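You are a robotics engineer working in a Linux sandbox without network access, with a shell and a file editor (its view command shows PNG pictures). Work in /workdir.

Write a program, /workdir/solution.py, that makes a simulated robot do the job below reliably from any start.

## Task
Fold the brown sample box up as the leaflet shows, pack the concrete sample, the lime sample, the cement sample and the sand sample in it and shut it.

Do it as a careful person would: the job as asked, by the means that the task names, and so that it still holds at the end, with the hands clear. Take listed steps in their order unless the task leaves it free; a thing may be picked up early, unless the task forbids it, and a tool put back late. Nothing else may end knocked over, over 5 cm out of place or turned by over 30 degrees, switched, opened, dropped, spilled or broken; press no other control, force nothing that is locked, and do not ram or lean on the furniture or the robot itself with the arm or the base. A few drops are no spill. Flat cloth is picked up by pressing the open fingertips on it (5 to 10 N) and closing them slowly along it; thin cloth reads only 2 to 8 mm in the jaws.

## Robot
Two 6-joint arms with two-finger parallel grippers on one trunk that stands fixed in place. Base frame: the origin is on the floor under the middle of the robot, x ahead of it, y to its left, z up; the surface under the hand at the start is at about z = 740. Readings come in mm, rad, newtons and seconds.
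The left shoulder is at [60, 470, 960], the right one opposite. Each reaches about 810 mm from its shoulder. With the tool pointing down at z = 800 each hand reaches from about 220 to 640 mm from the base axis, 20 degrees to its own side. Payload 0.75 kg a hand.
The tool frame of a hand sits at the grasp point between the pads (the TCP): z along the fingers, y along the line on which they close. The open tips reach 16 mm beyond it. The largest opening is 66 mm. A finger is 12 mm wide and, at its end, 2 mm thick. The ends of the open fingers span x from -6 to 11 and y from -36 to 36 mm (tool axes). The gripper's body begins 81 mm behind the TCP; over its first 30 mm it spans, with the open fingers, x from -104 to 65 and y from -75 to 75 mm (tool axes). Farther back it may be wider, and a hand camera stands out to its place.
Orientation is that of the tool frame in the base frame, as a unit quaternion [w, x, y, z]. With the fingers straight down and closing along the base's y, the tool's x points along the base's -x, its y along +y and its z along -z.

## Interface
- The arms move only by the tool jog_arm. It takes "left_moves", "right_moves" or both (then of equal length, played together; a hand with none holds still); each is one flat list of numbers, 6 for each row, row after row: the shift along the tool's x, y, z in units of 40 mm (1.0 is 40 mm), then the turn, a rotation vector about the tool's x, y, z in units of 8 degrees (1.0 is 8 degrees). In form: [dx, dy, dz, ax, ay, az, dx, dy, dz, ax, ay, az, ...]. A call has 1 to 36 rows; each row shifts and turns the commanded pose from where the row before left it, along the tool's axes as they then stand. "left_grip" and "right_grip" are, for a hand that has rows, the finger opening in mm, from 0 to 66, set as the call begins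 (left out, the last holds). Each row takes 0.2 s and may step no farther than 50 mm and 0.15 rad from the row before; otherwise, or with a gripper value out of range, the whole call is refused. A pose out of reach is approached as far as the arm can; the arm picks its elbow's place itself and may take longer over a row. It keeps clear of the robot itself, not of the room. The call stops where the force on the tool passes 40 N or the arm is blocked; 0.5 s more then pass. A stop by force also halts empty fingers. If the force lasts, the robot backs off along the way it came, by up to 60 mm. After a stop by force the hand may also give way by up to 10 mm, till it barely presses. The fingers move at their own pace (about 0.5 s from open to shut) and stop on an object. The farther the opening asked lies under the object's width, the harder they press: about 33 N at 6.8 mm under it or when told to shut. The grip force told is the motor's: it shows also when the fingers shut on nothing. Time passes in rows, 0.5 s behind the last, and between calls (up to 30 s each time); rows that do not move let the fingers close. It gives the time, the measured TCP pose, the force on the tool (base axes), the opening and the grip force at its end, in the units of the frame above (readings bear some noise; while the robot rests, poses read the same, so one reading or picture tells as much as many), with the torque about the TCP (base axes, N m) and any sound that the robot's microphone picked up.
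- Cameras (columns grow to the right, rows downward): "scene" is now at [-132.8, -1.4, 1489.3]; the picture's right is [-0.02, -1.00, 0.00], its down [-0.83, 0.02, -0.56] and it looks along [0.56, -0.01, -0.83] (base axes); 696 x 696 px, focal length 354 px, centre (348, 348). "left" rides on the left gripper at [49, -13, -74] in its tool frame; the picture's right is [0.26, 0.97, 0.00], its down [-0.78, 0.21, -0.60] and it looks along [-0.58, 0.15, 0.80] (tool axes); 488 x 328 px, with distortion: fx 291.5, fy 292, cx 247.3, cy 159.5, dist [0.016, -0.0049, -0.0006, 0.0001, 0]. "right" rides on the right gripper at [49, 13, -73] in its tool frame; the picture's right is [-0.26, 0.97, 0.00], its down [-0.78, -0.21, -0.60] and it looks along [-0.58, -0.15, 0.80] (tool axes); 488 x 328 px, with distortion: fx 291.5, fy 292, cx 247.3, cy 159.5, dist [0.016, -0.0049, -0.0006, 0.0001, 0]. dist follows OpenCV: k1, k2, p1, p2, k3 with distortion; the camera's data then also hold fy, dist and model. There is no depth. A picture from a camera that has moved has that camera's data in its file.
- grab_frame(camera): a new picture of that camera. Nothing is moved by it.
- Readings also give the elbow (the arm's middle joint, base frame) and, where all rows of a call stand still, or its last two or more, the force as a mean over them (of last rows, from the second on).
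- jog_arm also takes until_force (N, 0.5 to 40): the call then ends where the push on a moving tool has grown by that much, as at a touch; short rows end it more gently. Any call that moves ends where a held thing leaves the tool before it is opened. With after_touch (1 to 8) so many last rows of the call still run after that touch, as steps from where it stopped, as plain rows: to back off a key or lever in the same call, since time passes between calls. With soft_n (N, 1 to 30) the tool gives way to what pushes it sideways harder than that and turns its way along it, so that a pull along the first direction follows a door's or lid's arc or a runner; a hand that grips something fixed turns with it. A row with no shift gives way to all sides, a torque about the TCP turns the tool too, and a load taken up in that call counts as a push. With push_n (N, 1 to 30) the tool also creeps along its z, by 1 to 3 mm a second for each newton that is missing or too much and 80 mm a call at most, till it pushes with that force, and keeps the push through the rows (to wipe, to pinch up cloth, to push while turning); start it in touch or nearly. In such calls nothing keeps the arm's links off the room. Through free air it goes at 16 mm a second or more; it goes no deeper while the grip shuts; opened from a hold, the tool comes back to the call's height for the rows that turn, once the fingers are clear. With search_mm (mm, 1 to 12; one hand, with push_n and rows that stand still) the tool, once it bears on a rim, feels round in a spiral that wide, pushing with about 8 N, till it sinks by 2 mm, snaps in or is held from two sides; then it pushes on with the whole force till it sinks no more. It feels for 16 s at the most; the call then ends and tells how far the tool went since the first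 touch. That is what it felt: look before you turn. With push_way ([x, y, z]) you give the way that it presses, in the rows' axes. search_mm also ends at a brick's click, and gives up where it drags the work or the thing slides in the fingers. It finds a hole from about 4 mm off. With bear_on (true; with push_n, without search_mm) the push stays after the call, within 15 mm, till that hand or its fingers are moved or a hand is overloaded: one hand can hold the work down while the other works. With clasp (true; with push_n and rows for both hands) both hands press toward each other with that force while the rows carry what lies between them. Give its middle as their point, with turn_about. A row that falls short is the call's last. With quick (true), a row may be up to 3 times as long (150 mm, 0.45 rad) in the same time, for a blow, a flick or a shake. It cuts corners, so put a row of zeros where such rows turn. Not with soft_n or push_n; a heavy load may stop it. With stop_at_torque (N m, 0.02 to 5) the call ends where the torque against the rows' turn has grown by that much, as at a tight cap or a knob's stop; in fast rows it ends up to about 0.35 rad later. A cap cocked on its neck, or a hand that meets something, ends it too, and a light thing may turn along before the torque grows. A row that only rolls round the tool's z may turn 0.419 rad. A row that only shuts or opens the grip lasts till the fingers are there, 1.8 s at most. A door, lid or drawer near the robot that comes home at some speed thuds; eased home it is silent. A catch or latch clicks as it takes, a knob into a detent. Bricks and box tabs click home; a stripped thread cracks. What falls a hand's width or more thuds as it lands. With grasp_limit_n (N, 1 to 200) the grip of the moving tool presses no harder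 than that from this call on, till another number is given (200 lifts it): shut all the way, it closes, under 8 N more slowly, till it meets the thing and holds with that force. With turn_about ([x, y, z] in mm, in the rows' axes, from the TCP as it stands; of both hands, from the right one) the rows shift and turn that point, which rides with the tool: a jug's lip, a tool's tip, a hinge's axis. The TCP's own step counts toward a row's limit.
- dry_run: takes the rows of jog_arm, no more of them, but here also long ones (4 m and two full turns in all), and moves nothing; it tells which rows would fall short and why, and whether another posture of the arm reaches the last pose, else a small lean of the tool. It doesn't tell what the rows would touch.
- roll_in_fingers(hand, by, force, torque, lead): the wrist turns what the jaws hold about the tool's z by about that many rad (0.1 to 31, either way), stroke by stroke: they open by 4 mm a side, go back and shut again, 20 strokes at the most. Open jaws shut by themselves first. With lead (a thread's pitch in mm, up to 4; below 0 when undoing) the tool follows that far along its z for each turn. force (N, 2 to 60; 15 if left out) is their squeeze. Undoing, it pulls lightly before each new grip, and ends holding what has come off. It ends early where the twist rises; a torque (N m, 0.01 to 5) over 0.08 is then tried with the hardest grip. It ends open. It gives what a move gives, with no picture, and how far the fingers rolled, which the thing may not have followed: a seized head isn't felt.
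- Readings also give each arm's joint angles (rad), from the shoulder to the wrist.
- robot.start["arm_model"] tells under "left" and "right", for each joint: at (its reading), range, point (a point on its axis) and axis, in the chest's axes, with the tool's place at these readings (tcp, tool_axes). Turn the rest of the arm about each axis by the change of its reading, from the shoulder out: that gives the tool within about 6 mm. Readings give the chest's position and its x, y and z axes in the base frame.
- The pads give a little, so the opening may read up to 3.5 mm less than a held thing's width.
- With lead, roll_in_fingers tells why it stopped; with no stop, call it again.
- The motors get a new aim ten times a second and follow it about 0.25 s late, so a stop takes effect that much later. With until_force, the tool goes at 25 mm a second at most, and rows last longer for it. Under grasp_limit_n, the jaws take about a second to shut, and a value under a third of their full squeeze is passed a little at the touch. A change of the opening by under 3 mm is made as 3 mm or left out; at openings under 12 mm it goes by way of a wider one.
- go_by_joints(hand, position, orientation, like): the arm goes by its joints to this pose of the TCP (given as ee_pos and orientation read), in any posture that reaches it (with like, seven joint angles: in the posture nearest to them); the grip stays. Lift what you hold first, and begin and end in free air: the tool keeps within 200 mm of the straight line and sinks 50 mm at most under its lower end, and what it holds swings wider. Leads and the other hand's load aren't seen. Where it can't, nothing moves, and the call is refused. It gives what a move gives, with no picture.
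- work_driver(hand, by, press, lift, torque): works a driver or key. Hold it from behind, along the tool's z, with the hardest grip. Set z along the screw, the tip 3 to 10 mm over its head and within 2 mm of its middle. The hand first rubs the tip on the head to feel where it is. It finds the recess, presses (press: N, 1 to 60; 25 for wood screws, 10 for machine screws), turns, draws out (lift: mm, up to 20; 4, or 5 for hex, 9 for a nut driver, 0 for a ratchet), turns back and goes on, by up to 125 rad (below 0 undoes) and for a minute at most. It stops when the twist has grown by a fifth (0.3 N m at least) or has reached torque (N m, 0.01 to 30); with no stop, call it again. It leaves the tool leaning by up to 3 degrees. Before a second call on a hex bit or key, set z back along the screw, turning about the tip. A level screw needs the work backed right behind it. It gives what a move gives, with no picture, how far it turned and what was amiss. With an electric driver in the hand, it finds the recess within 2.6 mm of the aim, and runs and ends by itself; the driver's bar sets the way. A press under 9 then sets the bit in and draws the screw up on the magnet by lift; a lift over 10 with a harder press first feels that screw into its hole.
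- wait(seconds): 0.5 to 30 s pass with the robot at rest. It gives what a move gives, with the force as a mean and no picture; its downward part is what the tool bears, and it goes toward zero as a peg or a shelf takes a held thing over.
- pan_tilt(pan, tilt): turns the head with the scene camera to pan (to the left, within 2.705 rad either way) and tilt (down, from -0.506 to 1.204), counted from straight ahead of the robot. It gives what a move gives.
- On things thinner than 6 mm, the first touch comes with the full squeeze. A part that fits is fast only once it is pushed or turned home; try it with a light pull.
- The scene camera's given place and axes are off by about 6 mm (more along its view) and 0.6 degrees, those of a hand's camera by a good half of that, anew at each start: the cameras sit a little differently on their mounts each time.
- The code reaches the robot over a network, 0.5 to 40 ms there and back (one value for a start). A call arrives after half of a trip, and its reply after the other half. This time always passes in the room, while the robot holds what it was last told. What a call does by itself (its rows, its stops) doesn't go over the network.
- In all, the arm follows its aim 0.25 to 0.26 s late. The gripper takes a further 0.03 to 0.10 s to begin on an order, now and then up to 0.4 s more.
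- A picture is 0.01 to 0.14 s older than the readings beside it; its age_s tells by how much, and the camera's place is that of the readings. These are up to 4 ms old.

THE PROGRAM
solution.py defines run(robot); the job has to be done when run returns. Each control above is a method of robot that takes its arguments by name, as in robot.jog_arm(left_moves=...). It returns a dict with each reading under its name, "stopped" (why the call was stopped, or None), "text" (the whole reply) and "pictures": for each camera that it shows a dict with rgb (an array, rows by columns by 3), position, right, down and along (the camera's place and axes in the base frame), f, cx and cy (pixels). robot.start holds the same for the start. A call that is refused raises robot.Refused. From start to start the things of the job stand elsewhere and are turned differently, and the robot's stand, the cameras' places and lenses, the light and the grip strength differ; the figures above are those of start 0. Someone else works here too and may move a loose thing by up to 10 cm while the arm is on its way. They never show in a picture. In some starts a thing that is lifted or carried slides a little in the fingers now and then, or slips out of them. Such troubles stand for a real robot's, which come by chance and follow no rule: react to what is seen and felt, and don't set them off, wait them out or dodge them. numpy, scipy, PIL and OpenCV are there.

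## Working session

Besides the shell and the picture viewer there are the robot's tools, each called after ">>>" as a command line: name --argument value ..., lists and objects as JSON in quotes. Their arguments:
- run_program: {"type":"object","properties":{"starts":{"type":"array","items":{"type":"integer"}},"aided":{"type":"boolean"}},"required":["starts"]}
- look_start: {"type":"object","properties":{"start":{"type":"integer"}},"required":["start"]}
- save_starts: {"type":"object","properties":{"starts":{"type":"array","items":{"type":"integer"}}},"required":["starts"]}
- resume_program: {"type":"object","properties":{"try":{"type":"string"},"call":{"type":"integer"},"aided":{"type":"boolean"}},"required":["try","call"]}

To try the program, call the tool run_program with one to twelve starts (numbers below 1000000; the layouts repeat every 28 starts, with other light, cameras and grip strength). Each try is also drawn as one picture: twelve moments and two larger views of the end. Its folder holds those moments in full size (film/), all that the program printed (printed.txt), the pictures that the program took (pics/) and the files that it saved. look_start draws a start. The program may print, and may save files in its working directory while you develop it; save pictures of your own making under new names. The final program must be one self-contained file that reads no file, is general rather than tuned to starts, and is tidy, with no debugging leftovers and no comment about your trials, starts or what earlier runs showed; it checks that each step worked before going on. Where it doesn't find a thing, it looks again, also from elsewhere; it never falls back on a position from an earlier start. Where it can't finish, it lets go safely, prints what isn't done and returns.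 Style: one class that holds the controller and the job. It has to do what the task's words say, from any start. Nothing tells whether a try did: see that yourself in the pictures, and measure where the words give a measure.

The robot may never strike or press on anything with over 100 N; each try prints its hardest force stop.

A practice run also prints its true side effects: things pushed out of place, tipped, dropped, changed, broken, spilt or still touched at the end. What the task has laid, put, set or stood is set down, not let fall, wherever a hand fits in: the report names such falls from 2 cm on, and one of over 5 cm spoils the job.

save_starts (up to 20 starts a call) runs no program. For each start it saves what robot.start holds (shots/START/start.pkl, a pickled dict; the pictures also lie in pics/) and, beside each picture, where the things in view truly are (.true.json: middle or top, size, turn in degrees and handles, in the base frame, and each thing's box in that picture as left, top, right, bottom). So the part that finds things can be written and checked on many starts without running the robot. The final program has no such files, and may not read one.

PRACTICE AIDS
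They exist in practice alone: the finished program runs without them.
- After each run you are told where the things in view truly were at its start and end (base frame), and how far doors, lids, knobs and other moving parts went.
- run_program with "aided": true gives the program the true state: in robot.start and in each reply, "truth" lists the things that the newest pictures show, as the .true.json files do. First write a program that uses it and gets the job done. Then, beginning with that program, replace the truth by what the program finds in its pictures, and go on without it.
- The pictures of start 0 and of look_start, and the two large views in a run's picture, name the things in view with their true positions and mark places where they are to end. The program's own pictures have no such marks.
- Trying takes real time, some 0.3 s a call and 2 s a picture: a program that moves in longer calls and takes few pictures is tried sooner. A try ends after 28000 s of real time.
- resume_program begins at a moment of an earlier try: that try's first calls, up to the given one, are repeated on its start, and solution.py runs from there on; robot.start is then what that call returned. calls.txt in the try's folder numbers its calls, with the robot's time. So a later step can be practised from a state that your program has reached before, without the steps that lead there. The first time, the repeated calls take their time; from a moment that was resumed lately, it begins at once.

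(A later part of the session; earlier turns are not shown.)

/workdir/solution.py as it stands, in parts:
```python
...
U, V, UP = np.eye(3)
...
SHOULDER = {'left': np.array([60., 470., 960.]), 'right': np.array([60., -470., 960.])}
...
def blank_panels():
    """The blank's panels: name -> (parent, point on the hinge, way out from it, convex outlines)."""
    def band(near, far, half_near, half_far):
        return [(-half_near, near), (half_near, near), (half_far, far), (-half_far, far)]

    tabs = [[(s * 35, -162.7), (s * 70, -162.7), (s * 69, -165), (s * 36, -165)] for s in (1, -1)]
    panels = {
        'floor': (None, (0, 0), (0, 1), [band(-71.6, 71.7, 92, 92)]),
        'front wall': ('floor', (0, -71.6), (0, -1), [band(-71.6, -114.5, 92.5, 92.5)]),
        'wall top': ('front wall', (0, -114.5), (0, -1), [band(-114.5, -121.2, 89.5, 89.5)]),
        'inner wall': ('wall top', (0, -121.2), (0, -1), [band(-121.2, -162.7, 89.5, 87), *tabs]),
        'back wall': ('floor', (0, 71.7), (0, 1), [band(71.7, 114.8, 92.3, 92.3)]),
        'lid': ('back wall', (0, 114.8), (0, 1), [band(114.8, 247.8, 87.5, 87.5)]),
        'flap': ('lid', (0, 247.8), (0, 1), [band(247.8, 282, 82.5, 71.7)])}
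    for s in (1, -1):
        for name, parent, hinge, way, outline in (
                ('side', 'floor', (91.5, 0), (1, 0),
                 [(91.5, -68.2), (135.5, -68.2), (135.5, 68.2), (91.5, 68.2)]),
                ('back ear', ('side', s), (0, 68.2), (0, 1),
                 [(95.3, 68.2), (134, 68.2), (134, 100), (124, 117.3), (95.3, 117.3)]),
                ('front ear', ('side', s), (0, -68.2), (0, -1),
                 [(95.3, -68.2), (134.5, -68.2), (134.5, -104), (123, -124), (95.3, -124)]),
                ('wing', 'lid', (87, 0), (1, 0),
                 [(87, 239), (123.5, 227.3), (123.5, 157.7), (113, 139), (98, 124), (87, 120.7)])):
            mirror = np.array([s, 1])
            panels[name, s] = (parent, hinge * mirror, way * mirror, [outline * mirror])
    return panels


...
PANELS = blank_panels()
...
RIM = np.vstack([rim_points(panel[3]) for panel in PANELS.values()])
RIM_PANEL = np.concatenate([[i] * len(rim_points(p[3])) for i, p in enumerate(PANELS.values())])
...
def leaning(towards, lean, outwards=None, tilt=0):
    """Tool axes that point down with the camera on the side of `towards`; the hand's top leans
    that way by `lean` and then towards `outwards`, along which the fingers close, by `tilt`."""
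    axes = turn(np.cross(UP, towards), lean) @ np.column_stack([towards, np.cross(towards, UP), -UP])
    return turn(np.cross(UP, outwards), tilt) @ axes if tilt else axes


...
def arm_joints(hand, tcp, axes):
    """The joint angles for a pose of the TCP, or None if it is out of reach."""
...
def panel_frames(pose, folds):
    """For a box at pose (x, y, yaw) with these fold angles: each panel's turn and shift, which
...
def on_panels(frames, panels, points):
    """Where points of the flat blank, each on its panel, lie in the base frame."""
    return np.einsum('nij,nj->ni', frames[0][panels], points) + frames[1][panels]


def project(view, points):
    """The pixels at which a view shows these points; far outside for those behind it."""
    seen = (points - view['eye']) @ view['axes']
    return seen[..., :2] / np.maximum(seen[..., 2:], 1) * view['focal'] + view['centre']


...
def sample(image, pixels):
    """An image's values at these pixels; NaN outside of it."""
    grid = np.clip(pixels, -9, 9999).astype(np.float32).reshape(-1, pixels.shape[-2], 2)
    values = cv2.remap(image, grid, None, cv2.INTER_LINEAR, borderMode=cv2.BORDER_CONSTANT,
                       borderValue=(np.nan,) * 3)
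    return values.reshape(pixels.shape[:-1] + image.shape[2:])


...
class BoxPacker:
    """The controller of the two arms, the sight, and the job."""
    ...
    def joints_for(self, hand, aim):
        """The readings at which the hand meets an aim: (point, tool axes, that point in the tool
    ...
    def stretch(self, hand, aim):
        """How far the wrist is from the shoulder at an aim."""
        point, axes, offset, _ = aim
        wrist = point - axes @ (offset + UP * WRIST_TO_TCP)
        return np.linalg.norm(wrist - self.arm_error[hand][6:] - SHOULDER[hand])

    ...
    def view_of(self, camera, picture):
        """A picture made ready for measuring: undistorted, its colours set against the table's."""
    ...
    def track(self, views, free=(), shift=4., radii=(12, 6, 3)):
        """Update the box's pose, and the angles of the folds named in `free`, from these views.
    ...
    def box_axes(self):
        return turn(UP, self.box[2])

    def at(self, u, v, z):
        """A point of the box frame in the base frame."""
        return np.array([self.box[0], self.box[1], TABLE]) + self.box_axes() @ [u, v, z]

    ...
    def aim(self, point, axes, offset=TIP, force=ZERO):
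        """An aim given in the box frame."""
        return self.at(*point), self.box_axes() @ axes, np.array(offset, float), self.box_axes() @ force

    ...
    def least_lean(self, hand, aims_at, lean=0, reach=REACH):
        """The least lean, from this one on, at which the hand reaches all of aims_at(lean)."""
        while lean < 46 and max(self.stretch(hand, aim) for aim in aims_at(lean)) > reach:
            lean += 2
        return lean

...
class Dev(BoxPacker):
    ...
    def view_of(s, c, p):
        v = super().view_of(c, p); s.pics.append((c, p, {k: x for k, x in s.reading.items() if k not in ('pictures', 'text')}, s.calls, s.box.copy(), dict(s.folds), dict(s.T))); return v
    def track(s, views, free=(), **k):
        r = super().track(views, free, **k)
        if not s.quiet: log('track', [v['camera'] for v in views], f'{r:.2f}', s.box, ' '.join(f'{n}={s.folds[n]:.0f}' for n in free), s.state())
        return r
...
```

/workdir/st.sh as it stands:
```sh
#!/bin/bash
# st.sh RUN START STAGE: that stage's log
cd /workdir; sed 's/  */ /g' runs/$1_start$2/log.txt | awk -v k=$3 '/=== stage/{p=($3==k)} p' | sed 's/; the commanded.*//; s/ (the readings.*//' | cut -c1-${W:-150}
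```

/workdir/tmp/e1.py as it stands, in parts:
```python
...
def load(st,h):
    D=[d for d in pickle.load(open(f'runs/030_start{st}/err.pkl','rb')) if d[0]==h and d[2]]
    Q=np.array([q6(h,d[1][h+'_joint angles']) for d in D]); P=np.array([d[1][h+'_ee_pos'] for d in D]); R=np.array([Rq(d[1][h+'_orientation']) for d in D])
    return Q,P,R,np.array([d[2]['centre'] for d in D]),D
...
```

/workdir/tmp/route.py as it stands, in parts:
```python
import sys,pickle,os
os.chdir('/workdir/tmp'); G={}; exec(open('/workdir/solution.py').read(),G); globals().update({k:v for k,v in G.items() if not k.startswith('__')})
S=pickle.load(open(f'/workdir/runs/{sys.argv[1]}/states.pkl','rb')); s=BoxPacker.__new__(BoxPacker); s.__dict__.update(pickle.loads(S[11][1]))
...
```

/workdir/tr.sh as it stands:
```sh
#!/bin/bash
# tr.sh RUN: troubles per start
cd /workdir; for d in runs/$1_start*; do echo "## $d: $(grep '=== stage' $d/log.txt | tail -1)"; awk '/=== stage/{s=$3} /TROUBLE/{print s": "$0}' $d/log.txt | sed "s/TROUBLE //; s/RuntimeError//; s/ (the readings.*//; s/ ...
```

```bash
cd /workdir; ./tr.sh 055; for s in 0 1 3 5 10 13 21 23; do echo -n "$s: "; grep '=== stage' runs/055_start$s/log.txt | awk '{printf "%s@%s ", $3, $6}'; echo; done; ./st.sh 055 1 7 | head -40; ./st.sh 055 1 8
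```

```text
## runs/055_start0: === stage 9 after call 540
5: roll_front<fold_front ('stopped in row 1 (right hand): the held thing left the tool
7: check_folds<fold_wing ('the card has sprung back too far')
9: check_folds<fold_flap ('the card has sprung back too far')
9: check_folds<fold_flap ('the card has sprung back too far')
9: check_folds<fold_flap ('the card has sprung back too far')
## runs/055_start1: === stage 11 after call 739
1: carry<set_aside<clear_space<bring_box<fold_side ('stopped in row 3 (left hand): the held thing left the tool
1: carry<set_aside<clear_space<bring_box<fold_side ('the lime sample is not in the fingers')
7: check_folds<fold_wing ('the card has sprung back too far')
9: check_folds<fold_flap ('the card has sprung back too far')
9: lift_edge<<genexpr><raise_panel<fold_flap ('stopped in row 8 (right hand): the force on the tool passed its limit at 40 N
11: locate_box<pack ('the box is not where it can be made out')
11: plan_carry<carry<pack ('the concrete sample is out of reach')
11: plan_carry<carry<pack ('the concrete sample is out of reach')
## runs/055_start10: === stage 11 after call 646
1: carry<set_aside<clear_space<bring_box<fold_side ('the concrete sample is not in the fingers')
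7: check_folds<fold_wing ('the card has sprung back too far')
9: lift_edge<<genexpr><raise_panel<fold_flap ('stopped in row 5 (right hand): the force on the tool passed its limit at 40 N
9: lift_edge<<genexpr><raise_panel<fold_flap ('stopped in row 9 (right hand): the force on the tool passed its limit at 40 N
11: locate_box<pack ('the box is not where it can be made out')
## runs/055_start13: === stage 5 after call 225
5: fold_front ('the finger slips off the edge of the card')
5: lift_edge<<genexpr><raise_panel<fold_front ('stopped in row 2 (left hand): the force on the tool passed its limit at 41 N
5: lift_edge<<genexpr><raise_panel<fold_front ('stopped in row 4 (left hand): the force on the tool passed its limit at 40 N
## runs/055_start21: === stage 11 after call 790
2: command_for<lift_edge<<genexpr><raise_panel<fold_side ('the right hand cannot reach [567. -49. 739.]')
5: fold_front ('the inner wall has sprung out')
5: fold_front ('the inner wall has sprung out')
9: check_folds<fold_flap ('the card has sprung back too far')
9: lift_edge<<genexpr><raise_panel<fold_flap ('stopped in row 9 (right hand): the force on the tool passed its limit at 40 N
11: locate_box<pack ('the box is not where it can be made out')
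11: locate_box<pack ('the box is not where it can be made out')
## runs/055_start23: === stage 9 after call 478
1: carry<set_aside<clear_space<bring_box<fold_side ('stopped in row 6 (right hand): the held thing left the tool
4: check_folds<fold_ears<<lambda> ('the card has sprung back too far')
9: check_folds<fold_flap ('the card has sprung back too far')
9: check_folds<fold_flap ('the card has sprung back too far')
9: check_folds<fold_flap ('the card has sprung back too far')
## runs/055_start3: === stage 11 after call 559
11: locate_box<pack ('the box is not where it can be made out')
## runs/055_start5: === stage 7 after call 405
7: check_folds<fold_wing ('the card has sprung back too far')
7: check_folds<fold_wing ('the card has sprung back too far')
7: check_folds<fold_wing ('the card has sprung back too far')
0: 0@0 1@61 2@182 3@220 4@258 5@296 6@412 7@424 8@493 9@540 
1: 0@0 1@61 2@197 3@248 4@299 5@337 6@413 7@425 8@494 9@564 10@706 11@739 
3: 0@0 1@60 2@159 3@197 4@235 5@273 6@347 7@359 8@396 9@468 10@513 11@559 
5: 0@0 1@60 2@194 3@242 4@280 5@318 6@393 7@405 
10: 0@0 1@60 2@167 3@205 4@243 5@281 6@358 7@370 8@446 9@493 10@613 11@646 
13: 0@0 1@61 2@111 3@149 4@187 5@225 
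21: 0@0 1@60 2@161 3@219 4@257 5@295 6@466 7@478 8@528 9@565 10@757 11@790 
23: 0@0 1@60 2@171 3@209 4@247 5@314 6@392 7@404 8@441 9@478 
=== stage 7 after call 425
track ['scene'] 1.00 [ 405.2 59.5 -180.2] 
track ['scene'] 0.99 [ 404.9 59.6 -180.1] 
[710] bear_down l(-35,163,2)e(0,-3,-1)w0F(-6,9,18) box(401,61,179.0,t0) 
track ['scene'] 1.00 [ 405.9 60.1 -180.4] 
[718] lift_edge r(129,190,0)e(1,2,1)F(2,2,18) 
[720] lift_edge r(121,191,0)e(-2,3,1)F(24,7,14) l(-34,162,3)e(1,-4,0)w0F(-9,0,19) box(400,62,180.0,t0) 
[723] lift_edge r(111,197,16)e(-2,9,-8)F(15,1,-4) box(397,61,-178.0,t0) W+=28 
[724] lift_edge r(128,192,12)e(0,4,-4) l(-36,161,2)e(-1,-6,-1)w0F(3,-5,26) W+=8 
track ['scene', 'right'] 1.02 [ 403.9 61.1 -178.6] ('wing', 1)=25 
[727] raise_panel r(113,189,11)e(8,1,-6)F(7,0,-8) box(400,62,-178.0,t0) W+=26 
[728] lead r(95,188,25)e(-6,0,4)F(6,-2,-3) box(403,63,-177.0,t0) W+=61 
[729] lead r(85,190,26)e(-10,2,2)F(1,-8,-2) W+=76 
[730] lead r(83,192,24)e(-6,4,-1)F(2,-8,-3) W+=78 
[731] lead r(79,192,25)e(-4,4,1)F(2,-6,-3) W+=89 
[732] lead r(74,192,22)e(-3,4,0)F(4,-2,6) W+=102 
[733] lead r(74,191,17)e(3,3,-2)F(5,1,7) W+=105 
[734] lead r(75,188,12)e(7,0,-3)F(8,5,7) W+=110 
[735] raise_panel r(81,183,0)e(17,-5,-5)F(7,8,10) W+=60 
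[740] raise_panel r(123,191,82)e(2,3,-8) box(402,63,-177.0,t0) W+=57 
[743] lift_off l(-39,159,27)e(1,-1,-1)w0 box(400,67,-177.0,t0) 
track ['scene'] 1.02 [ 403.2 67.1 -176.7] 
track ['scene', 'right'] 1.01 [ 404.3 66.8 -176.9] ('wing', 1)=59 
TROUBLE check_folds < fold_wing RuntimeError('the card has sprung back too far')
track ['scene'] 0.99 [ 403.2 67.2 -176.7] 
track ['scene'] 0.99 [ 403.2 67.2 -176.7] ('wing', 1)=60 
track ['scene'] 1.00 [ 403.1 67.2 -176.7] 
track ['scene'] 1.00 [ 403.1 67.2 -176.7] ('wing', 1)=60 
track ['scene'] 0.99 [ 402.9 67.2 -176.7] 
track ['scene'] 1.05 [ 403.5 67.4 -176.7] 
[766] bear_down l(-36,163,2)e(-1,-3,-1)w0F(0,5,21) 
track ['scene'] 0.99 [ 404.9 67.4 -177.2] 
travel box(400,68,-177.0,t0) 
[774] lead r(92,191,22)e(-9,3,1)F(3,-1,-6) W+=78 
[775] lead r(89,192,24)e(-6,4,0)F(-2,-7,-5) W+=87 
[776] lead r(85,192,24)e(-4,4,-1)F(-2,-8,-4) W+=95 
[777] lead r(80,192,24)e(-3,4,0)F(1,-3,-4) W+=106 
[778] lead r(75,191,24)e(-2,3,1)F(3,0,5) W+=117 
[779] lead r(72,189,19)e(0,1,0)F(0,-1,8) W+=130 
[780] lead r(71,189,13)e(3,1,-2)F(1,2,8) W+=144 
=== stage 8 after call 494
track ['scene'] 0.99 [ 400.6 71.8 -176.6] 
track ['scene'] 1.00 [ 402.2 71.9 -177. ] 
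[808] slide_box l(7,-13,11)e(6,-3,-9)w0 r(6,193,9)e(6,3,-11)w0 
[811] slide_box l(3,-11,3)e(2,-1,-1)w0 r(-2,189,6)e(-3,-1,2)w0 
[812] slide_box l(2,-10,3)e(1,0,-1)w0F(1,1,12) r(-2,190,3)e(-2,0,-1)w0F(-1,0,4) box(399,71,-177.0,t0) 
[815] slide_box l(51,-5,3)e(7,1,-1)w0F(-7,3,4) r(58,196,3)e(4,2,0)w0F(-7,-3,3) box(354,63,-179.0,t0) 
track ['scene'] 1.04 [ 357.8 63. -179.1] 
[817] lift_off l(8,-13,25)e(2,-2,-4)w0 r(8,193,27)e(1,2,-2)w0 
track ['scene'] 0.99 [ 356.3 62.5 -178.9] 
track ['scene'] 1.02 [ 356.2 62.7 -178.8] 
[830] bear_down l(33,165,3)e(-3,-2,0)w0F(-1,1,21) 
track ['scene'] 0.98 [ 358.4 62.5 -179.4] 
[840] lift_edge r(-129,191,-2)e(-1,3,-1)F(8,5,4) 
[841] lift_edge r(-121,188,2)e(2,0,3)F(-23,-2,-4) l(34,166,3)e(-1,-1,1)w0F(9,-1,25) box(354,63,-180.0,t0) W-=7 
[844] lift_edge r(-105,187,30)e(8,-1,5)F(-16,-1,5) W-=62 
[845] lift_edge r(-130,189,21)e(-1,1,5) l(34,165,3)e(-2,-1,0)w0F(0,1,20) W-=29 
track ['scene', 'right'] 1.02 [ 358.5 62.3 -179.7] ('wing', -1)=4 
[851] lift_edge r(-130,186,-1)e(-2,-2,0)F(6,3,4) 
[853] lift_edge r(-92,165,0)e(31,-23,1)F(-11,-1,-2) l(31,165,4)e(-4,-1,1)w0F(12,2,22) box(354,63,-179.0,t0) W-=65 
[855] lift_edge r(-88,174,9)e(25,-14,-16)F(-23,-11,-11) box(359,58,178.0,t3) W-=70 
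[857] lift_edge r(-130,188,20)e(-2,0,4) l(33,164,3)e(-2,-2,0)w0F(2,1,19) box(357,62,179.0,t0) W-=36 
track ['scene', 'right'] 1.01 [ 360.6 61.5 -180.9] ('wing', -1)=3 
[862] lift_edge r(-129,186,0)e(-1,-2,1)F(4,3,2) 
[864] lift_edge r(-92,166,1)e(31,-22,2)F(-24,-7,-4) l(23,164,4)e(-11,-2,1)w0F(13,1,20) box(358,62,179.0,t0) W-=71 
[867] lift_edge r(-81,176,5)e(32,-12,-20)F(-24,-10,-16) box(360,58,175.0,t1) 
[868] lift_edge r(-131,188,22)e(-3,0,6) l(15,158,3)e(-19,-8,0)w0F(-4,2,18) box(359,60,175.0,t0) W-=39 
track ['scene', 'right'] 0.99 [ 362.8 60.1 -184.7] ('wing', -1)=61 
[872] raise_panel r(-100,186,19)e(5,-2,2)F(-10,-5,-4) W-=66 
[873] lead r(-97,186,19)e(4,-2,-1)F(-12,-7,-6) box(359,61,175.0,t0) W-=72 
[874] lead r(-91,184,25)e(4,-4,2)F(-3,3,-5) W-=86 
[875] lead r(-84,182,27)e(5,-6,2)F(-1,5,0) W-=101 
[876] lead r(-77,183,26)e(5,-5,1)F(-2,3,2) W-=116 
[876] lead r(-71,182,23)e(6,-6,0)F(2,3,2) W-=130 
[877] lead r(-70,186,19)e(2,-2,-1)F(2,2,5) W-=137 
[878] lead r(-69,191,12)e(-1,3,-3)F(-3,-4,6) W-=151 
[880] raise_panel r(-78,198,3)e(-14,10,-2)F(1,-6,15) W-=172 
[885] raise_panel r(-119,193,75)e(2,5,-15) W-=95 
[888] lift_off l(8,157,25)e(0,-1,-3)w0 box(358,61,175.0,t0) 
track ['scene'] 0.98 [ 360.2 61.5 -184.7] 
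track ['scene', 'right'] 0.98 [ 361.1 61.5 -184.7] ('wing', -1)=98 
```

```bash
cd /workdir; ./st.sh 055 3 5 | cut -c1-130; ./st.sh 055 13 5 | head -22| cut -c1-130
```

```text
=== stage 5 after call 273
track ['scene'] 1.00 [ 397.5 53. -178.6] 
track ['scene'] 1.00 [ 397.7 53.1 -178.6] 
[512] bear_down r(-1,55,4)e(-1,0,1)w0F(2,0,28) 
track ['scene'] 1.00 [ 397.7 53.1 -178.5] 
travel box(396,47,-179.0,t0) 
[519] crease_wall_top l(0,-169,0)e(0,-1,1)F(1,-1,11) 
[521] crease_wall_top l(3,-161,0)e(3,2,1)F(8,-18,8) r(-1,55,4)e(-2,0,1)w0F(2,7,27) 
[526] crease_wall_top l(1,-149,37)e(1,2,0)F(0,-12,-2) iw=14 wt=20 fw=8 
[528] crease_wall_top l(0,-129,46)e(0,1,6)F(8,-11,12) r(-1,56,4)e(-1,1,1)w0F(4,4,27) box(397,47,-179.0,t0) wt=60 fw=-0 
[529] lead l(1,-118,48)e(1,7,6)F(6,-8,16) wt=73 
[530] lead l(0,-108,48)e(0,9,5)F(4,-4,16) wt=86 
[531] lead l(0,-104,48)e(0,7,5)F(5,-3,19) iw=13 wt=92 
[532] lead l(1,-104,46)e(1,6,3)F(4,-2,21) iw=11 wt=93 
[534] crease_wall_top l(-2,-154,68)e(-2,-4,-2) r(-1,56,3)e(-1,1,0)w0F(3,1,29) iw=1 wt=47 
track ['scene'] 1.00 [ 398.2 51.9 -178.5] front wall=2 wall top=47 inner wall=-1 
[540] lift_edge l(-2,-130,0)e(-2,-8,1)F(7,-10,14) wt=54 
[542] lift_edge l(1,-115,0)e(1,1,1)F(3,-17,9) r(0,55,3)e(-1,1,0)w0F(5,9,30) fw=3 wt=66 
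[546] lift_edge l(0,-105,25)e(0,-2,-6)F(0,-14,0) wt=52 fw=37 
[548] lift_edge l(1,-122,17)e(1,-1,-3) r(-1,55,3)e(-1,1,0)w0F(3,2,29) wt=48 fw=16 
track ['scene', 'left'] 1.00 [ 398.8 52.4 -178.7] front wall=17 
[551] raise_panel l(-1,-103,16)e(-1,-7,-7)F(0,-6,-6) fw=39 
[552] lead l(-1,-85,30)e(-1,4,2)F(-1,-2,-6) fw=68 FE-=86 S-=86 
[553] lead l(1,-77,32)e(1,3,0)F(-9,2,-5) fw=82 FE-=88 
[554] lead l(2,-79,32)e(2,2,-1)F(-7,0,-5) fw=80 
[554] lead l(3,-79,33)e(3,1,0)F(-3,-1,-6) fw=79 
[558] raise_panel l(-3,-115,85)e(-3,-4,-5) fw=42 FE-=83 
track ['scene'] 0.81 [ 398.6 51.9 -178.4] 
[568] roll_front l(1,-46,69)e(1,4,3)w54F(2,-4,3) wt=64 iw=3 fw=77 FE-=88 S-=84 
[569] roll_front l(-1,-61,44)e(-1,-3,-1)w52F(5,-6,6) wt=68 fw=79 
[570] roll_front l(-1,-60,44)e(-1,-2,-1)w52F(5,-7,3) wt=67 fw=81 
[571] roll_front l(-1,-56,39)e(-1,0,1)w48F(-1,-2,-2) wt=70 iw=5 fw=88 FE-=95 FE+=96 S-=85 
[572] roll_front l(-1,-55,35)e(-1,0,4)w45F(1,-4,3) wt=77 iw=7 fw=91 FE-=99 FE+=99 S-=87 S+=87 
[573] roll_front l(-1,-54,27)e(-1,1,2)w41F(3,-7,9) wt=95 iw=10 FE-=94 FE+=94 S-=90 S+=90 
[574] roll_front l(-1,-55,19)e(-1,1,0)w38F(2,-6,8) wt=98 iw=23 FE+=93 
[576] roll_front l(-1,-57,15)e(-1,0,2)w31F(3,-9,10) iw=41 FE-=91 FE+=92 
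[579] roll_front l(2,-58,4)e(2,0,-3)w30F(2,-10,4) box(398,47,-179.0,t0) iw=53 fw=88 wt=96 FE+=90 FE-=90 
[581] roll_front l(2,-61,3)e(2,0,-3)w24 iw=61 
[582] roll_front l(2,-61,3)e(2,1,-5)w24 iw=63 wt=95 
[583] roll_front l(2,-63,4)e(2,1,-4)w20 iw=82 wt=83 
[584] roll_front l(2,-65,4)e(2,2,-5)w16 box(398,46,-179.0,t0) iw=93 wt=76 
[585] roll_front l(2,-68,6)e(2,1,-4)w12 fw=90 iw=102 
[586] roll_front l(2,-69,6)e(2,-1,-4)w8 iw=101 wt=80 
[588] roll_front l(3,-69,6)e(3,0,-4)w8F(-5,7,0) box(398,47,-179.0,t0) 
[589] roll_front l(2,-69,6)e(2,-1,-4)w9F(-6,7,0) box(398,47,-178.0,t0) 
[590] roll_front l(3,-69,6)e(3,0,-4)w9F(-3,6,1) 
[592] roll_front l(5,-71,6)e(5,-3,-4)w24 iw=99 
[593] roll_front l(1,-69,77)e(1,-1,-3)w24 
[596] lift_off r(-2,56,23)e(0,1,-4)w0 box(400,48,-179.0,t0) wt=80 
track ['scene'] 1.00 [ 400.7 53.9 -178.2] 
=== stage 5 after call 225
track ['scene'] 1.00 [ 415. 52.6 -180.2] 
track ['scene'] 1.00 [ 415.2 52.7 -180.2] 
[443] bear_down r(0,57,3)e(0,2,0)w0F(1,0,28) box(410,55,180.0,t0) 
track ['scene'] 1.00 [ 415.4 53. -180.1] 
[451] crease_wall_top l(-1,-167,-2)e(-1,1,-1)F(4,-5,5) 
[452] crease_wall_top l(2,-162,-1)e(2,1,0)F(3,-17,2) r(0,58,3)e(0,2,0)w0F(2,7,27) 
[457] crease_wall_top l(2,-135,42)e(2,16,5)F(-1,-6,0) box(410,54,180.0,t0) iw=15 wt=49 
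[459] crease_wall_top l(7,-117,42)e(7,13,2)F(6,-4,1) r(0,58,3)e(0,2,0)w0F(0,0,25) wt=19 iw=-1 
[460] lead l(1,-121,42)e(1,4,0)F(6,-4,2) 
[461] lead l(1,-117,42)e(1,0,-1)F(5,-4,1) 
[462] lead l(0,-111,44)e(0,0,1)F(6,-4,1) 
[463] lead l(0,-108,43)e(0,2,0)F(5,-2,2) 
[465] crease_wall_top l(1,-150,67)e(1,0,-3) r(-1,58,4)e(-1,3,1)w0F(1,-1,26) 
track ['scene'] 1.05 [ 416. 52. -180.3] front wall=-0 wall top=21 inner wall=-3 
TROUBLE fold_front RuntimeError('the finger slips off the edge of the card')
[466] let_go l(1,-118,74)e(-1,1,-1) 
[468] let_go l(3,-130,126)e(2,0,-4) 
[469] let_go r(1,52,8)e(0,-1,1)w0 box(411,54,180.0,t0) 
[471] let_go r(3,83,127)e(2,1,-3)w0 box(409,53,180.0,t0) 
track ['scene'] 1.00 [ 414.9 51.3 -180.3] 
track ['scene'] 1.00 [ 414.8 51.1 -180.2] front wall=1 wall top=19 inner wall=-4 
```

```bash
cd /workdir; ./st.sh 055 5 4 | cut -c1-130 | tail -22;  ./st.sh 055 21 2 | cut -c1-130 | sed -n 1,22p; python3 - <<'E'
import pickle,cv2,numpy as np
ims=[]
for s,lo,hi in ((5,300,318),(23,270,287),(3,255,273),(3,220,235),(10,265,281),(13,170,187)):
    P=[p for p in pickle.load(open(f'/workdir/runs/055_start{s}/pics.pkl','rb')) if lo<=p[3]<=hi and p[0]!='scene']
    c,p,r,n,box,folds,T=P[-1]; im=np.ascontiguousarray(p['rgb'][...,::-1]); cv2.putText(im,f'{s} {n} {c}',(4,16),0,.5,(0,0,255),1); ims.append(im)
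cv2.imwrite('/workdir/tmp/m.png',np.vstack([np.hstack(ims[i:i+3]) for i in range(0,6,3)]))
E
```

```text
=== stage 4 after call 280
track ['scene'] 0.98 [424.1 -62.1 -2.2] 
track ['scene'] 1.00 [423.8 -61.7 -2.3] 
[489] bear_down r(1,-50,4)e(0,0,1)w0F(-4,-2,23) 
track ['scene'] 0.96 [424.1 -61.2 -2.2] 
[499] fold_ear l(56,89,14)e(7,6,2) BE+=65 
[501] fold_ear l(73,134,15)e(2,2,3) BE+=30 
[504] fold_ear l(65,50,15)e(4,6,3) BE+=131 
[506] fold_ear l(82,45,10)e(3,4,-2)w15 BE+=161 S+=78 
wait3 
[510] fold_ear l(62,46,14)e(1,2,2)w55 BE+=132 
[512] fold_ear l(53,90,88)e(-1,1,-2)w55 BE+=92 
[520] fold_ear l(-50,86,9)e(0,3,-3) BE-=75 
[522] fold_ear l(-70,132,9)e(1,0,-3) BE-=35 
[526] fold_ear l(-61,44,11)e(0,0,-1) 
[527] fold_ear l(-81,40,11)e(-1,-1,-1)w16 S-=85 
wait3 
[532] fold_ear l(-62,44,7)e(-1,0,-5)w56 
[533] fold_ear l(-56,88,87)e(-3,0,-3)w56 
[535] lift_off r(-1,-53,25)e(-2,-2,-3)w0 box(424,-63,-3.0,t0) 
track ['scene'] 0.98 [425.1 -61.9 -2.1] 
track ['scene', 'left'] 1.00 [424.6 -61.4 -1.9] ('back ear', 1)=90 ('back ear', -1)=90 
=== stage 2 after call 161
track ['scene'] 1.00 [426.2 -57.6 3.5] 
track ['scene'] 1.03 [426.2 -57.6 3.5] 
[285] bear_down l(-50,12,1)e(0,2,-2)w0F(3,-5,18) 
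track ['scene'] 1.06 [426.4 -57.4 3.3] 
[293] lift_edge r(139,-3,4)e(-2,-3,5) 
TROUBLE command_for < lift_edge < <genexpr> < raise_panel < fold_side RuntimeError('the right hand cannot reach [567. -49. 739.]')
[294] let_go l(-49,7,5)e(1,-1,0)w0 box(428,-58,4.0,t0) 
[296] let_go l(-50,35,124)e(1,1,-6)w0 box(426,-56,4.0,t0) 
[297] let_go r(104,2,14)e(-3,1,-2) 
[300] let_go r(112,-30,122)e(-2,1,-8) box(426,-57,3.0,t0) 
track ['scene'] 1.00 [424.9 -56.3 3.1] 
track ['scene'] 1.00 [424.8 -56.2 3. ] ('side', 1)=0 
track ['scene'] 1.00 [424.9 -56.2 3.1] 
track ['scene'] 1.00 [424.9 -56.2 3. ] ('side', 1)=0 
track ['scene'] 1.00 [424.8 -56.1 3. ] 
track ['scene'] 1.02 [424.9 -56.1 3.1] 
[314] bear_down l(-51,11,1)e(-1,1,-2)w0F(-2,1,22) 
track ['scene'] 1.05 [425.3 -56.4 2.9] 
[323] lift_edge r(143,0,1)e(2,0,2)F(4,3,10) 
[325] lift_edge r(135,0,2)e(-1,0,3)F(25,7,-2) l(-50,11,2)e(0,1,-1)w0F(-9,3,25) 
[329] lift_edge r(122,-5,30)e(-1,-5,0)F(20,5,1) box(424,-59,2.0,t0) S+=43 
```

View /workdir/tmp/m.png

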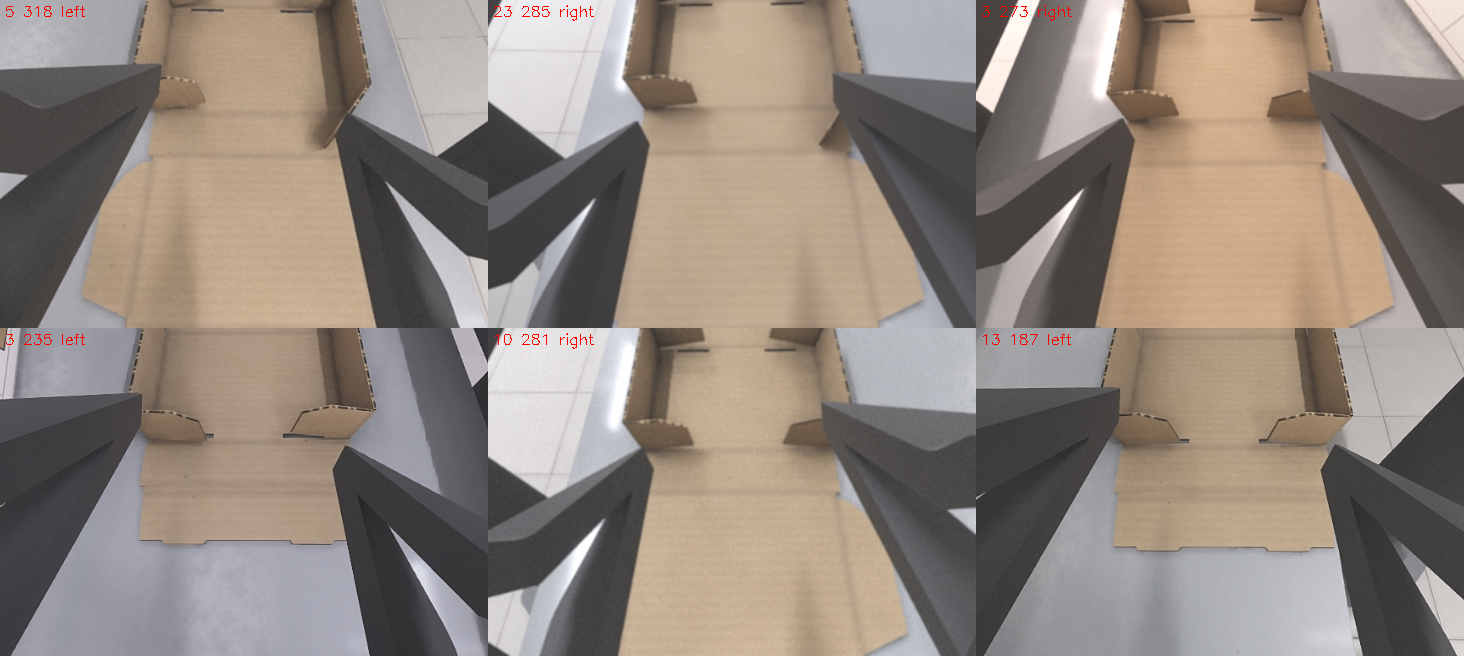

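```bash
cd /workdir; cat tmp/load.py; cat > tmp/ears.py <<'E'
import pickle,cv2,numpy as np,sys
G={}; exec(open('/workdir/solution.py').read(),G); globals().update({k:v for k,v in G.items() if not k.startswith('__')})
def see_ears(self, view, names):
    dark = cv2.morphologyEx(view['rgb'][..., 1], cv2.MORPH_BLACKHAT, np.ones((7, 7)))
    dark = cv2.GaussianBlur(np.minimum(dark,.2), (0, 0), 1.5)
    out=[]
    for name in names:
        top = (RIM_PANEL == list(PANELS).index(name)) & (abs(RIM[:, 0]) > 124)
        def darkness(angle):
            frames = panel_frames(self.box, {**self.folds, name: angle})
            return np.nan_to_num(sample(dark, project(view, on_panels(frames, RIM_PANEL[top], RIM[top, :3])))).mean()
        A=np.arange(0,121,4); d=np.array([darkness(a) for a in A]); out.append((A[d.argmax()],round(d.max(),3),round(d[abs(A-A[d.argmax()])>25].max(),3)))
    return out
for st in (0,1,3,5,10,13,21,23):
    S=pickle.load(open(f'runs/055_start{st}/states.pkl','rb')); P=pickle.load(open(f'runs/055_start{st}/pics.pkl','rb'))
    for stage,kind in ((3,'front ear'),(4,'back ear')):
        s=BoxPacker.__new__(BoxPacker); s.__dict__.update(pickle.loads(S[stage][1]))
        for c,p,r,n,box,folds,T in [p for p in P if S[stage][0]<p[3]<=S[stage+1][0] and p[0]!='scene']:
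            s.reading=r; s.box=box; s.folds=folds; v=s.view_of(c,p); sides=[('side',1),('side',-1)]
            s.track([v],sides)
            print(st,kind,see_ears(s,v,[(kind,1),(kind,-1)]),[round(T[f'{x} {kind}']['now']) for x in ('right','left')],[round(s.folds[x]) for x in sides],[round(T[f'{x} side']['now']) for x in ('right','left')])
E
python3 tmp/ears.py
```

```text
import sys,pickle,json,time,glob; sys.path.insert(0,'/workdir')
exec(''.join(open(f).read() for f in sorted(glob.glob('/workdir/src/[a-y]_*.py'))))
np.set_printoptions(precision=2,suppress=True,linewidth=200)
class Fake:
    def __init__(s,n): s.start=pickle.load(open(f'/workdir/shots/{n}/start.pkl','rb'))
def truth(n):
    T={}
    for f in glob.glob(f'/workdir/shots/{n}/pics/*.true.json'):
        t=json.load(open(f)); t=t if isinstance(t,list) else t['things']; T.update({x['name']:x for x in t})
    return T
0 front ear [(np.int64(84), np.float32(0.017), np.float32(0.011)), (np.int64(88), np.float32(0.026), np.float32(0.019))] [84, 87] [84, 82] [83, 81]
0 back ear [(np.int64(96), np.float32(0.024), np.float32(0.009)), (np.int64(92), np.float32(0.052), np.float32(0.028))] [92, 91] [88, 84] [82, 84]
1 front ear [(np.int64(84), np.float32(0.043), np.float32(0.021)), (np.int64(84), np.float32(0.032), np.float32(0.009))] [85, 84] [85, 87] [82, 81]
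1 back ear [(np.int64(96), np.float32(0.034), np.float32(0.015)), (np.int64(92), np.float32(0.016), np.float32(0.006))] [91, 91] [84, 87] [83, 87]
3 front ear [(np.int64(88), np.float32(0.045), np.float32(0.029)), (np.int64(84), np.float32(0.04), np.float32(0.01))] [88, 83] [79, 88] [78, 84]
3 back ear [(np.int64(92), np.float32(0.033), np.float32(0.02)), (np.int64(92), np.float32(0.01), np.float32(0.01))] [91, 90] [85, 89] [84, 87]
5 front ear [(np.int64(84), np.float32(0.021), np.float32(0.008)), (np.int64(84), np.float32(0.03), np.float32(0.017))] [83, 86] [86, 79] [83, 81]
5 back ear [(np.int64(100), np.float32(0.023), np.float32(0.012)), (np.int64(36), np.float32(0.025), np.float32(0.013))] [92, 35] [87, 84] [79, 84]
10 front ear [(np.int64(84), np.float32(0.044), np.float32(0.031)), (np.int64(84), np.float32(0.032), np.float32(0.014))] [86, 83] [84, 78] [83, 76]
10 back ear [(np.int64(92), np.float32(0.017), np.float32(0.016)), (np.int64(0), np.float32(0.012), np.float32(0.009))] [90, 90] [86, 84] [84, 83]
13 front ear [(np.int64(88), np.float32(0.038), np.float32(0.018)), (np.int64(88), np.float32(0.035), np.float32(0.01))] [86, 84] [79, 87] [79, 78]
13 back ear [(np.int64(96), np.float32(0.032), np.float32(0.013)), (np.int64(92), np.float32(0.015), np.float32(0.012))] [93, 90] [77, 87] [76, 85]
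21 front ear [(np.int64(84), np.float32(0.018), np.float32(0.007)), (np.int64(80), np.float32(0.022), np.float32(0.015))] [84, 87] [86, 105] [82, 80]
21 back ear [(np.int64(92), np.float32(0.023), np.float32(0.011)), (np.int64(92), np.float32(0.051), np.float32(0.032))] [91, 92] [84, 83] [83, 83]
23 front ear [(np.int64(84), np.float32(0.032), np.float32(0.017)), (np.int64(84), np.float32(0.023), np.float32(0.009))] [85, 84] [82, 89] [82, 83]
23 back ear [(np.int64(100), np.float32(0.017), np.float32(0.008)), (np.int64(0), np.float32(0.005), np.float32(0.004))] [91, 33] [86, 89] [84, 88]
23 back ear [(np.int64(96), np.float32(0.019), np.float32(0.008)), (np.int64(92), np.float32(0.008), np.float32(0.005))] [91, 90] [85, 86] [84, 86]
```

```bash
cd /workdir; cat > tmp/q.py <<'E'
import pickle,numpy as np
G={}; exec(open('/workdir/solution.py').read(),G); globals().update({k:v for k,v in G.items() if not k.startswith('__')})
np.set_printoptions(precision=2,suppress=True)
S=pickle.load(open(f'runs/055_start21/states.pkl','rb')); s=BoxPacker.__new__(BoxPacker); s.__dict__.update(pickle.loads(S[2][1])); s.box=np.array([426.4,-57.4,3.3]); hand='right'
hinge=np.array([91.5,0,0]); outwards=U; towards=np.cross(UP,outwards); towards*=np.sign(towards@s.box_axes().T@(SHOULDER[hand]-s.at(*hinge)))
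def finger(out,z,lean,tilt=12):
    axes=leaning(towards,lean,outwards,tilt); return s.aim(hinge+outwards*out+UP*z,axes,(2.5+min(5.5,.55*lean),33*np.sign(axes[:,1]@outwards),16))
l=s.least_lean(hand,lambda lean:[finger(54,0,lean),finger(-31,10,lean)]); print(l,s.arm_error[hand])
for lean in (l,l+4,l+8,l+12):
  for out in (54,49,44,20,-31):
    p,a,o,_=finger(out,0,lean); print(lean,out,p,round(s.stretch(hand,finger(out,0,lean))),arm_joints(hand,p-a@o-s.arm_error[hand][6:],a),s.joints_for(hand,finger(out,0,lean)) is None)
E
python3 tmp/q.py | head -22
```

```text
46 [-0.    0.   -0.   -0.    0.01  0.01 -0.37  0.29 -0.64]
46 54 [571.66 -49.02 740.  ] 590 [ 0.48  1.25  0.65  0.88  1.19 -1.39] True
46 49 [566.67 -49.31 740.  ] 586 [ 0.48  1.22  0.71  0.89  1.16 -1.41] False
46 44 [561.68 -49.6  740.  ] 581 [ 0.49  1.2   0.77  0.9   1.14 -1.43] False
46 20 [537.72 -50.98 740.  ] 560 [ 0.51  1.09  0.98  0.95  1.06 -1.52] False
46 -31 [486.8  -53.92 740.  ] 514 [ 0.55  0.94  1.31  1.06  0.94 -1.68] False
50 54 [571.66 -49.02 740.  ] 585 [ 0.47  1.24  0.72  0.97  1.15 -1.47] True
50 49 [566.67 -49.31 740.  ] 581 [ 0.47  1.21  0.78  0.98  1.14 -1.5 ] False
50 44 [561.68 -49.6  740.  ] 576 [ 0.47  1.19  0.83  1.    1.12 -1.52] False
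50 20 [537.72 -50.98 740.  ] 554 [ 0.49  1.09  1.03  1.05  1.05 -1.61] False
50 -31 [486.8  -53.92 740.  ] 509 [ 0.53  0.95  1.34  1.16  0.94 -1.78] False
54 54 [571.66 -49.02 740.  ] 581 [ 0.45  1.23  0.77  1.07  1.14 -1.56] True
54 49 [566.67 -49.31 740.  ] 576 [ 0.45  1.21  0.83  1.08  1.12 -1.58] False
54 44 [561.68 -49.6  740.  ] 572 [ 0.46  1.18  0.87  1.09  1.11 -1.6 ] False
54 20 [537.72 -50.98 740.  ] 550 [ 0.48  1.1   1.06  1.14  1.05 -1.7 ] False
54 -31 [486.8  -53.92 740.  ] 504 [ 0.52  0.96  1.37  1.26  0.96 -1.88] False
58 54 [571.66 -49.02 740.  ] 577 [ 0.44  1.23  0.82  1.16  1.13 -1.64] True
58 49 [566.67 -49.31 740.  ] 572 [ 0.44  1.21  0.86  1.17  1.12 -1.66] False
58 44 [561.68 -49.6  740.  ] 568 [ 0.45  1.19  0.91  1.18  1.1  -1.69] False
58 20 [537.72 -50.98 740.  ] 546 [ 0.46  1.1   1.09  1.24  1.06 -1.79] False
58 -31 [486.8  -53.92 740.  ] 500 [ 0.5   0.97  1.4   1.36  0.98 -1.97] False
```

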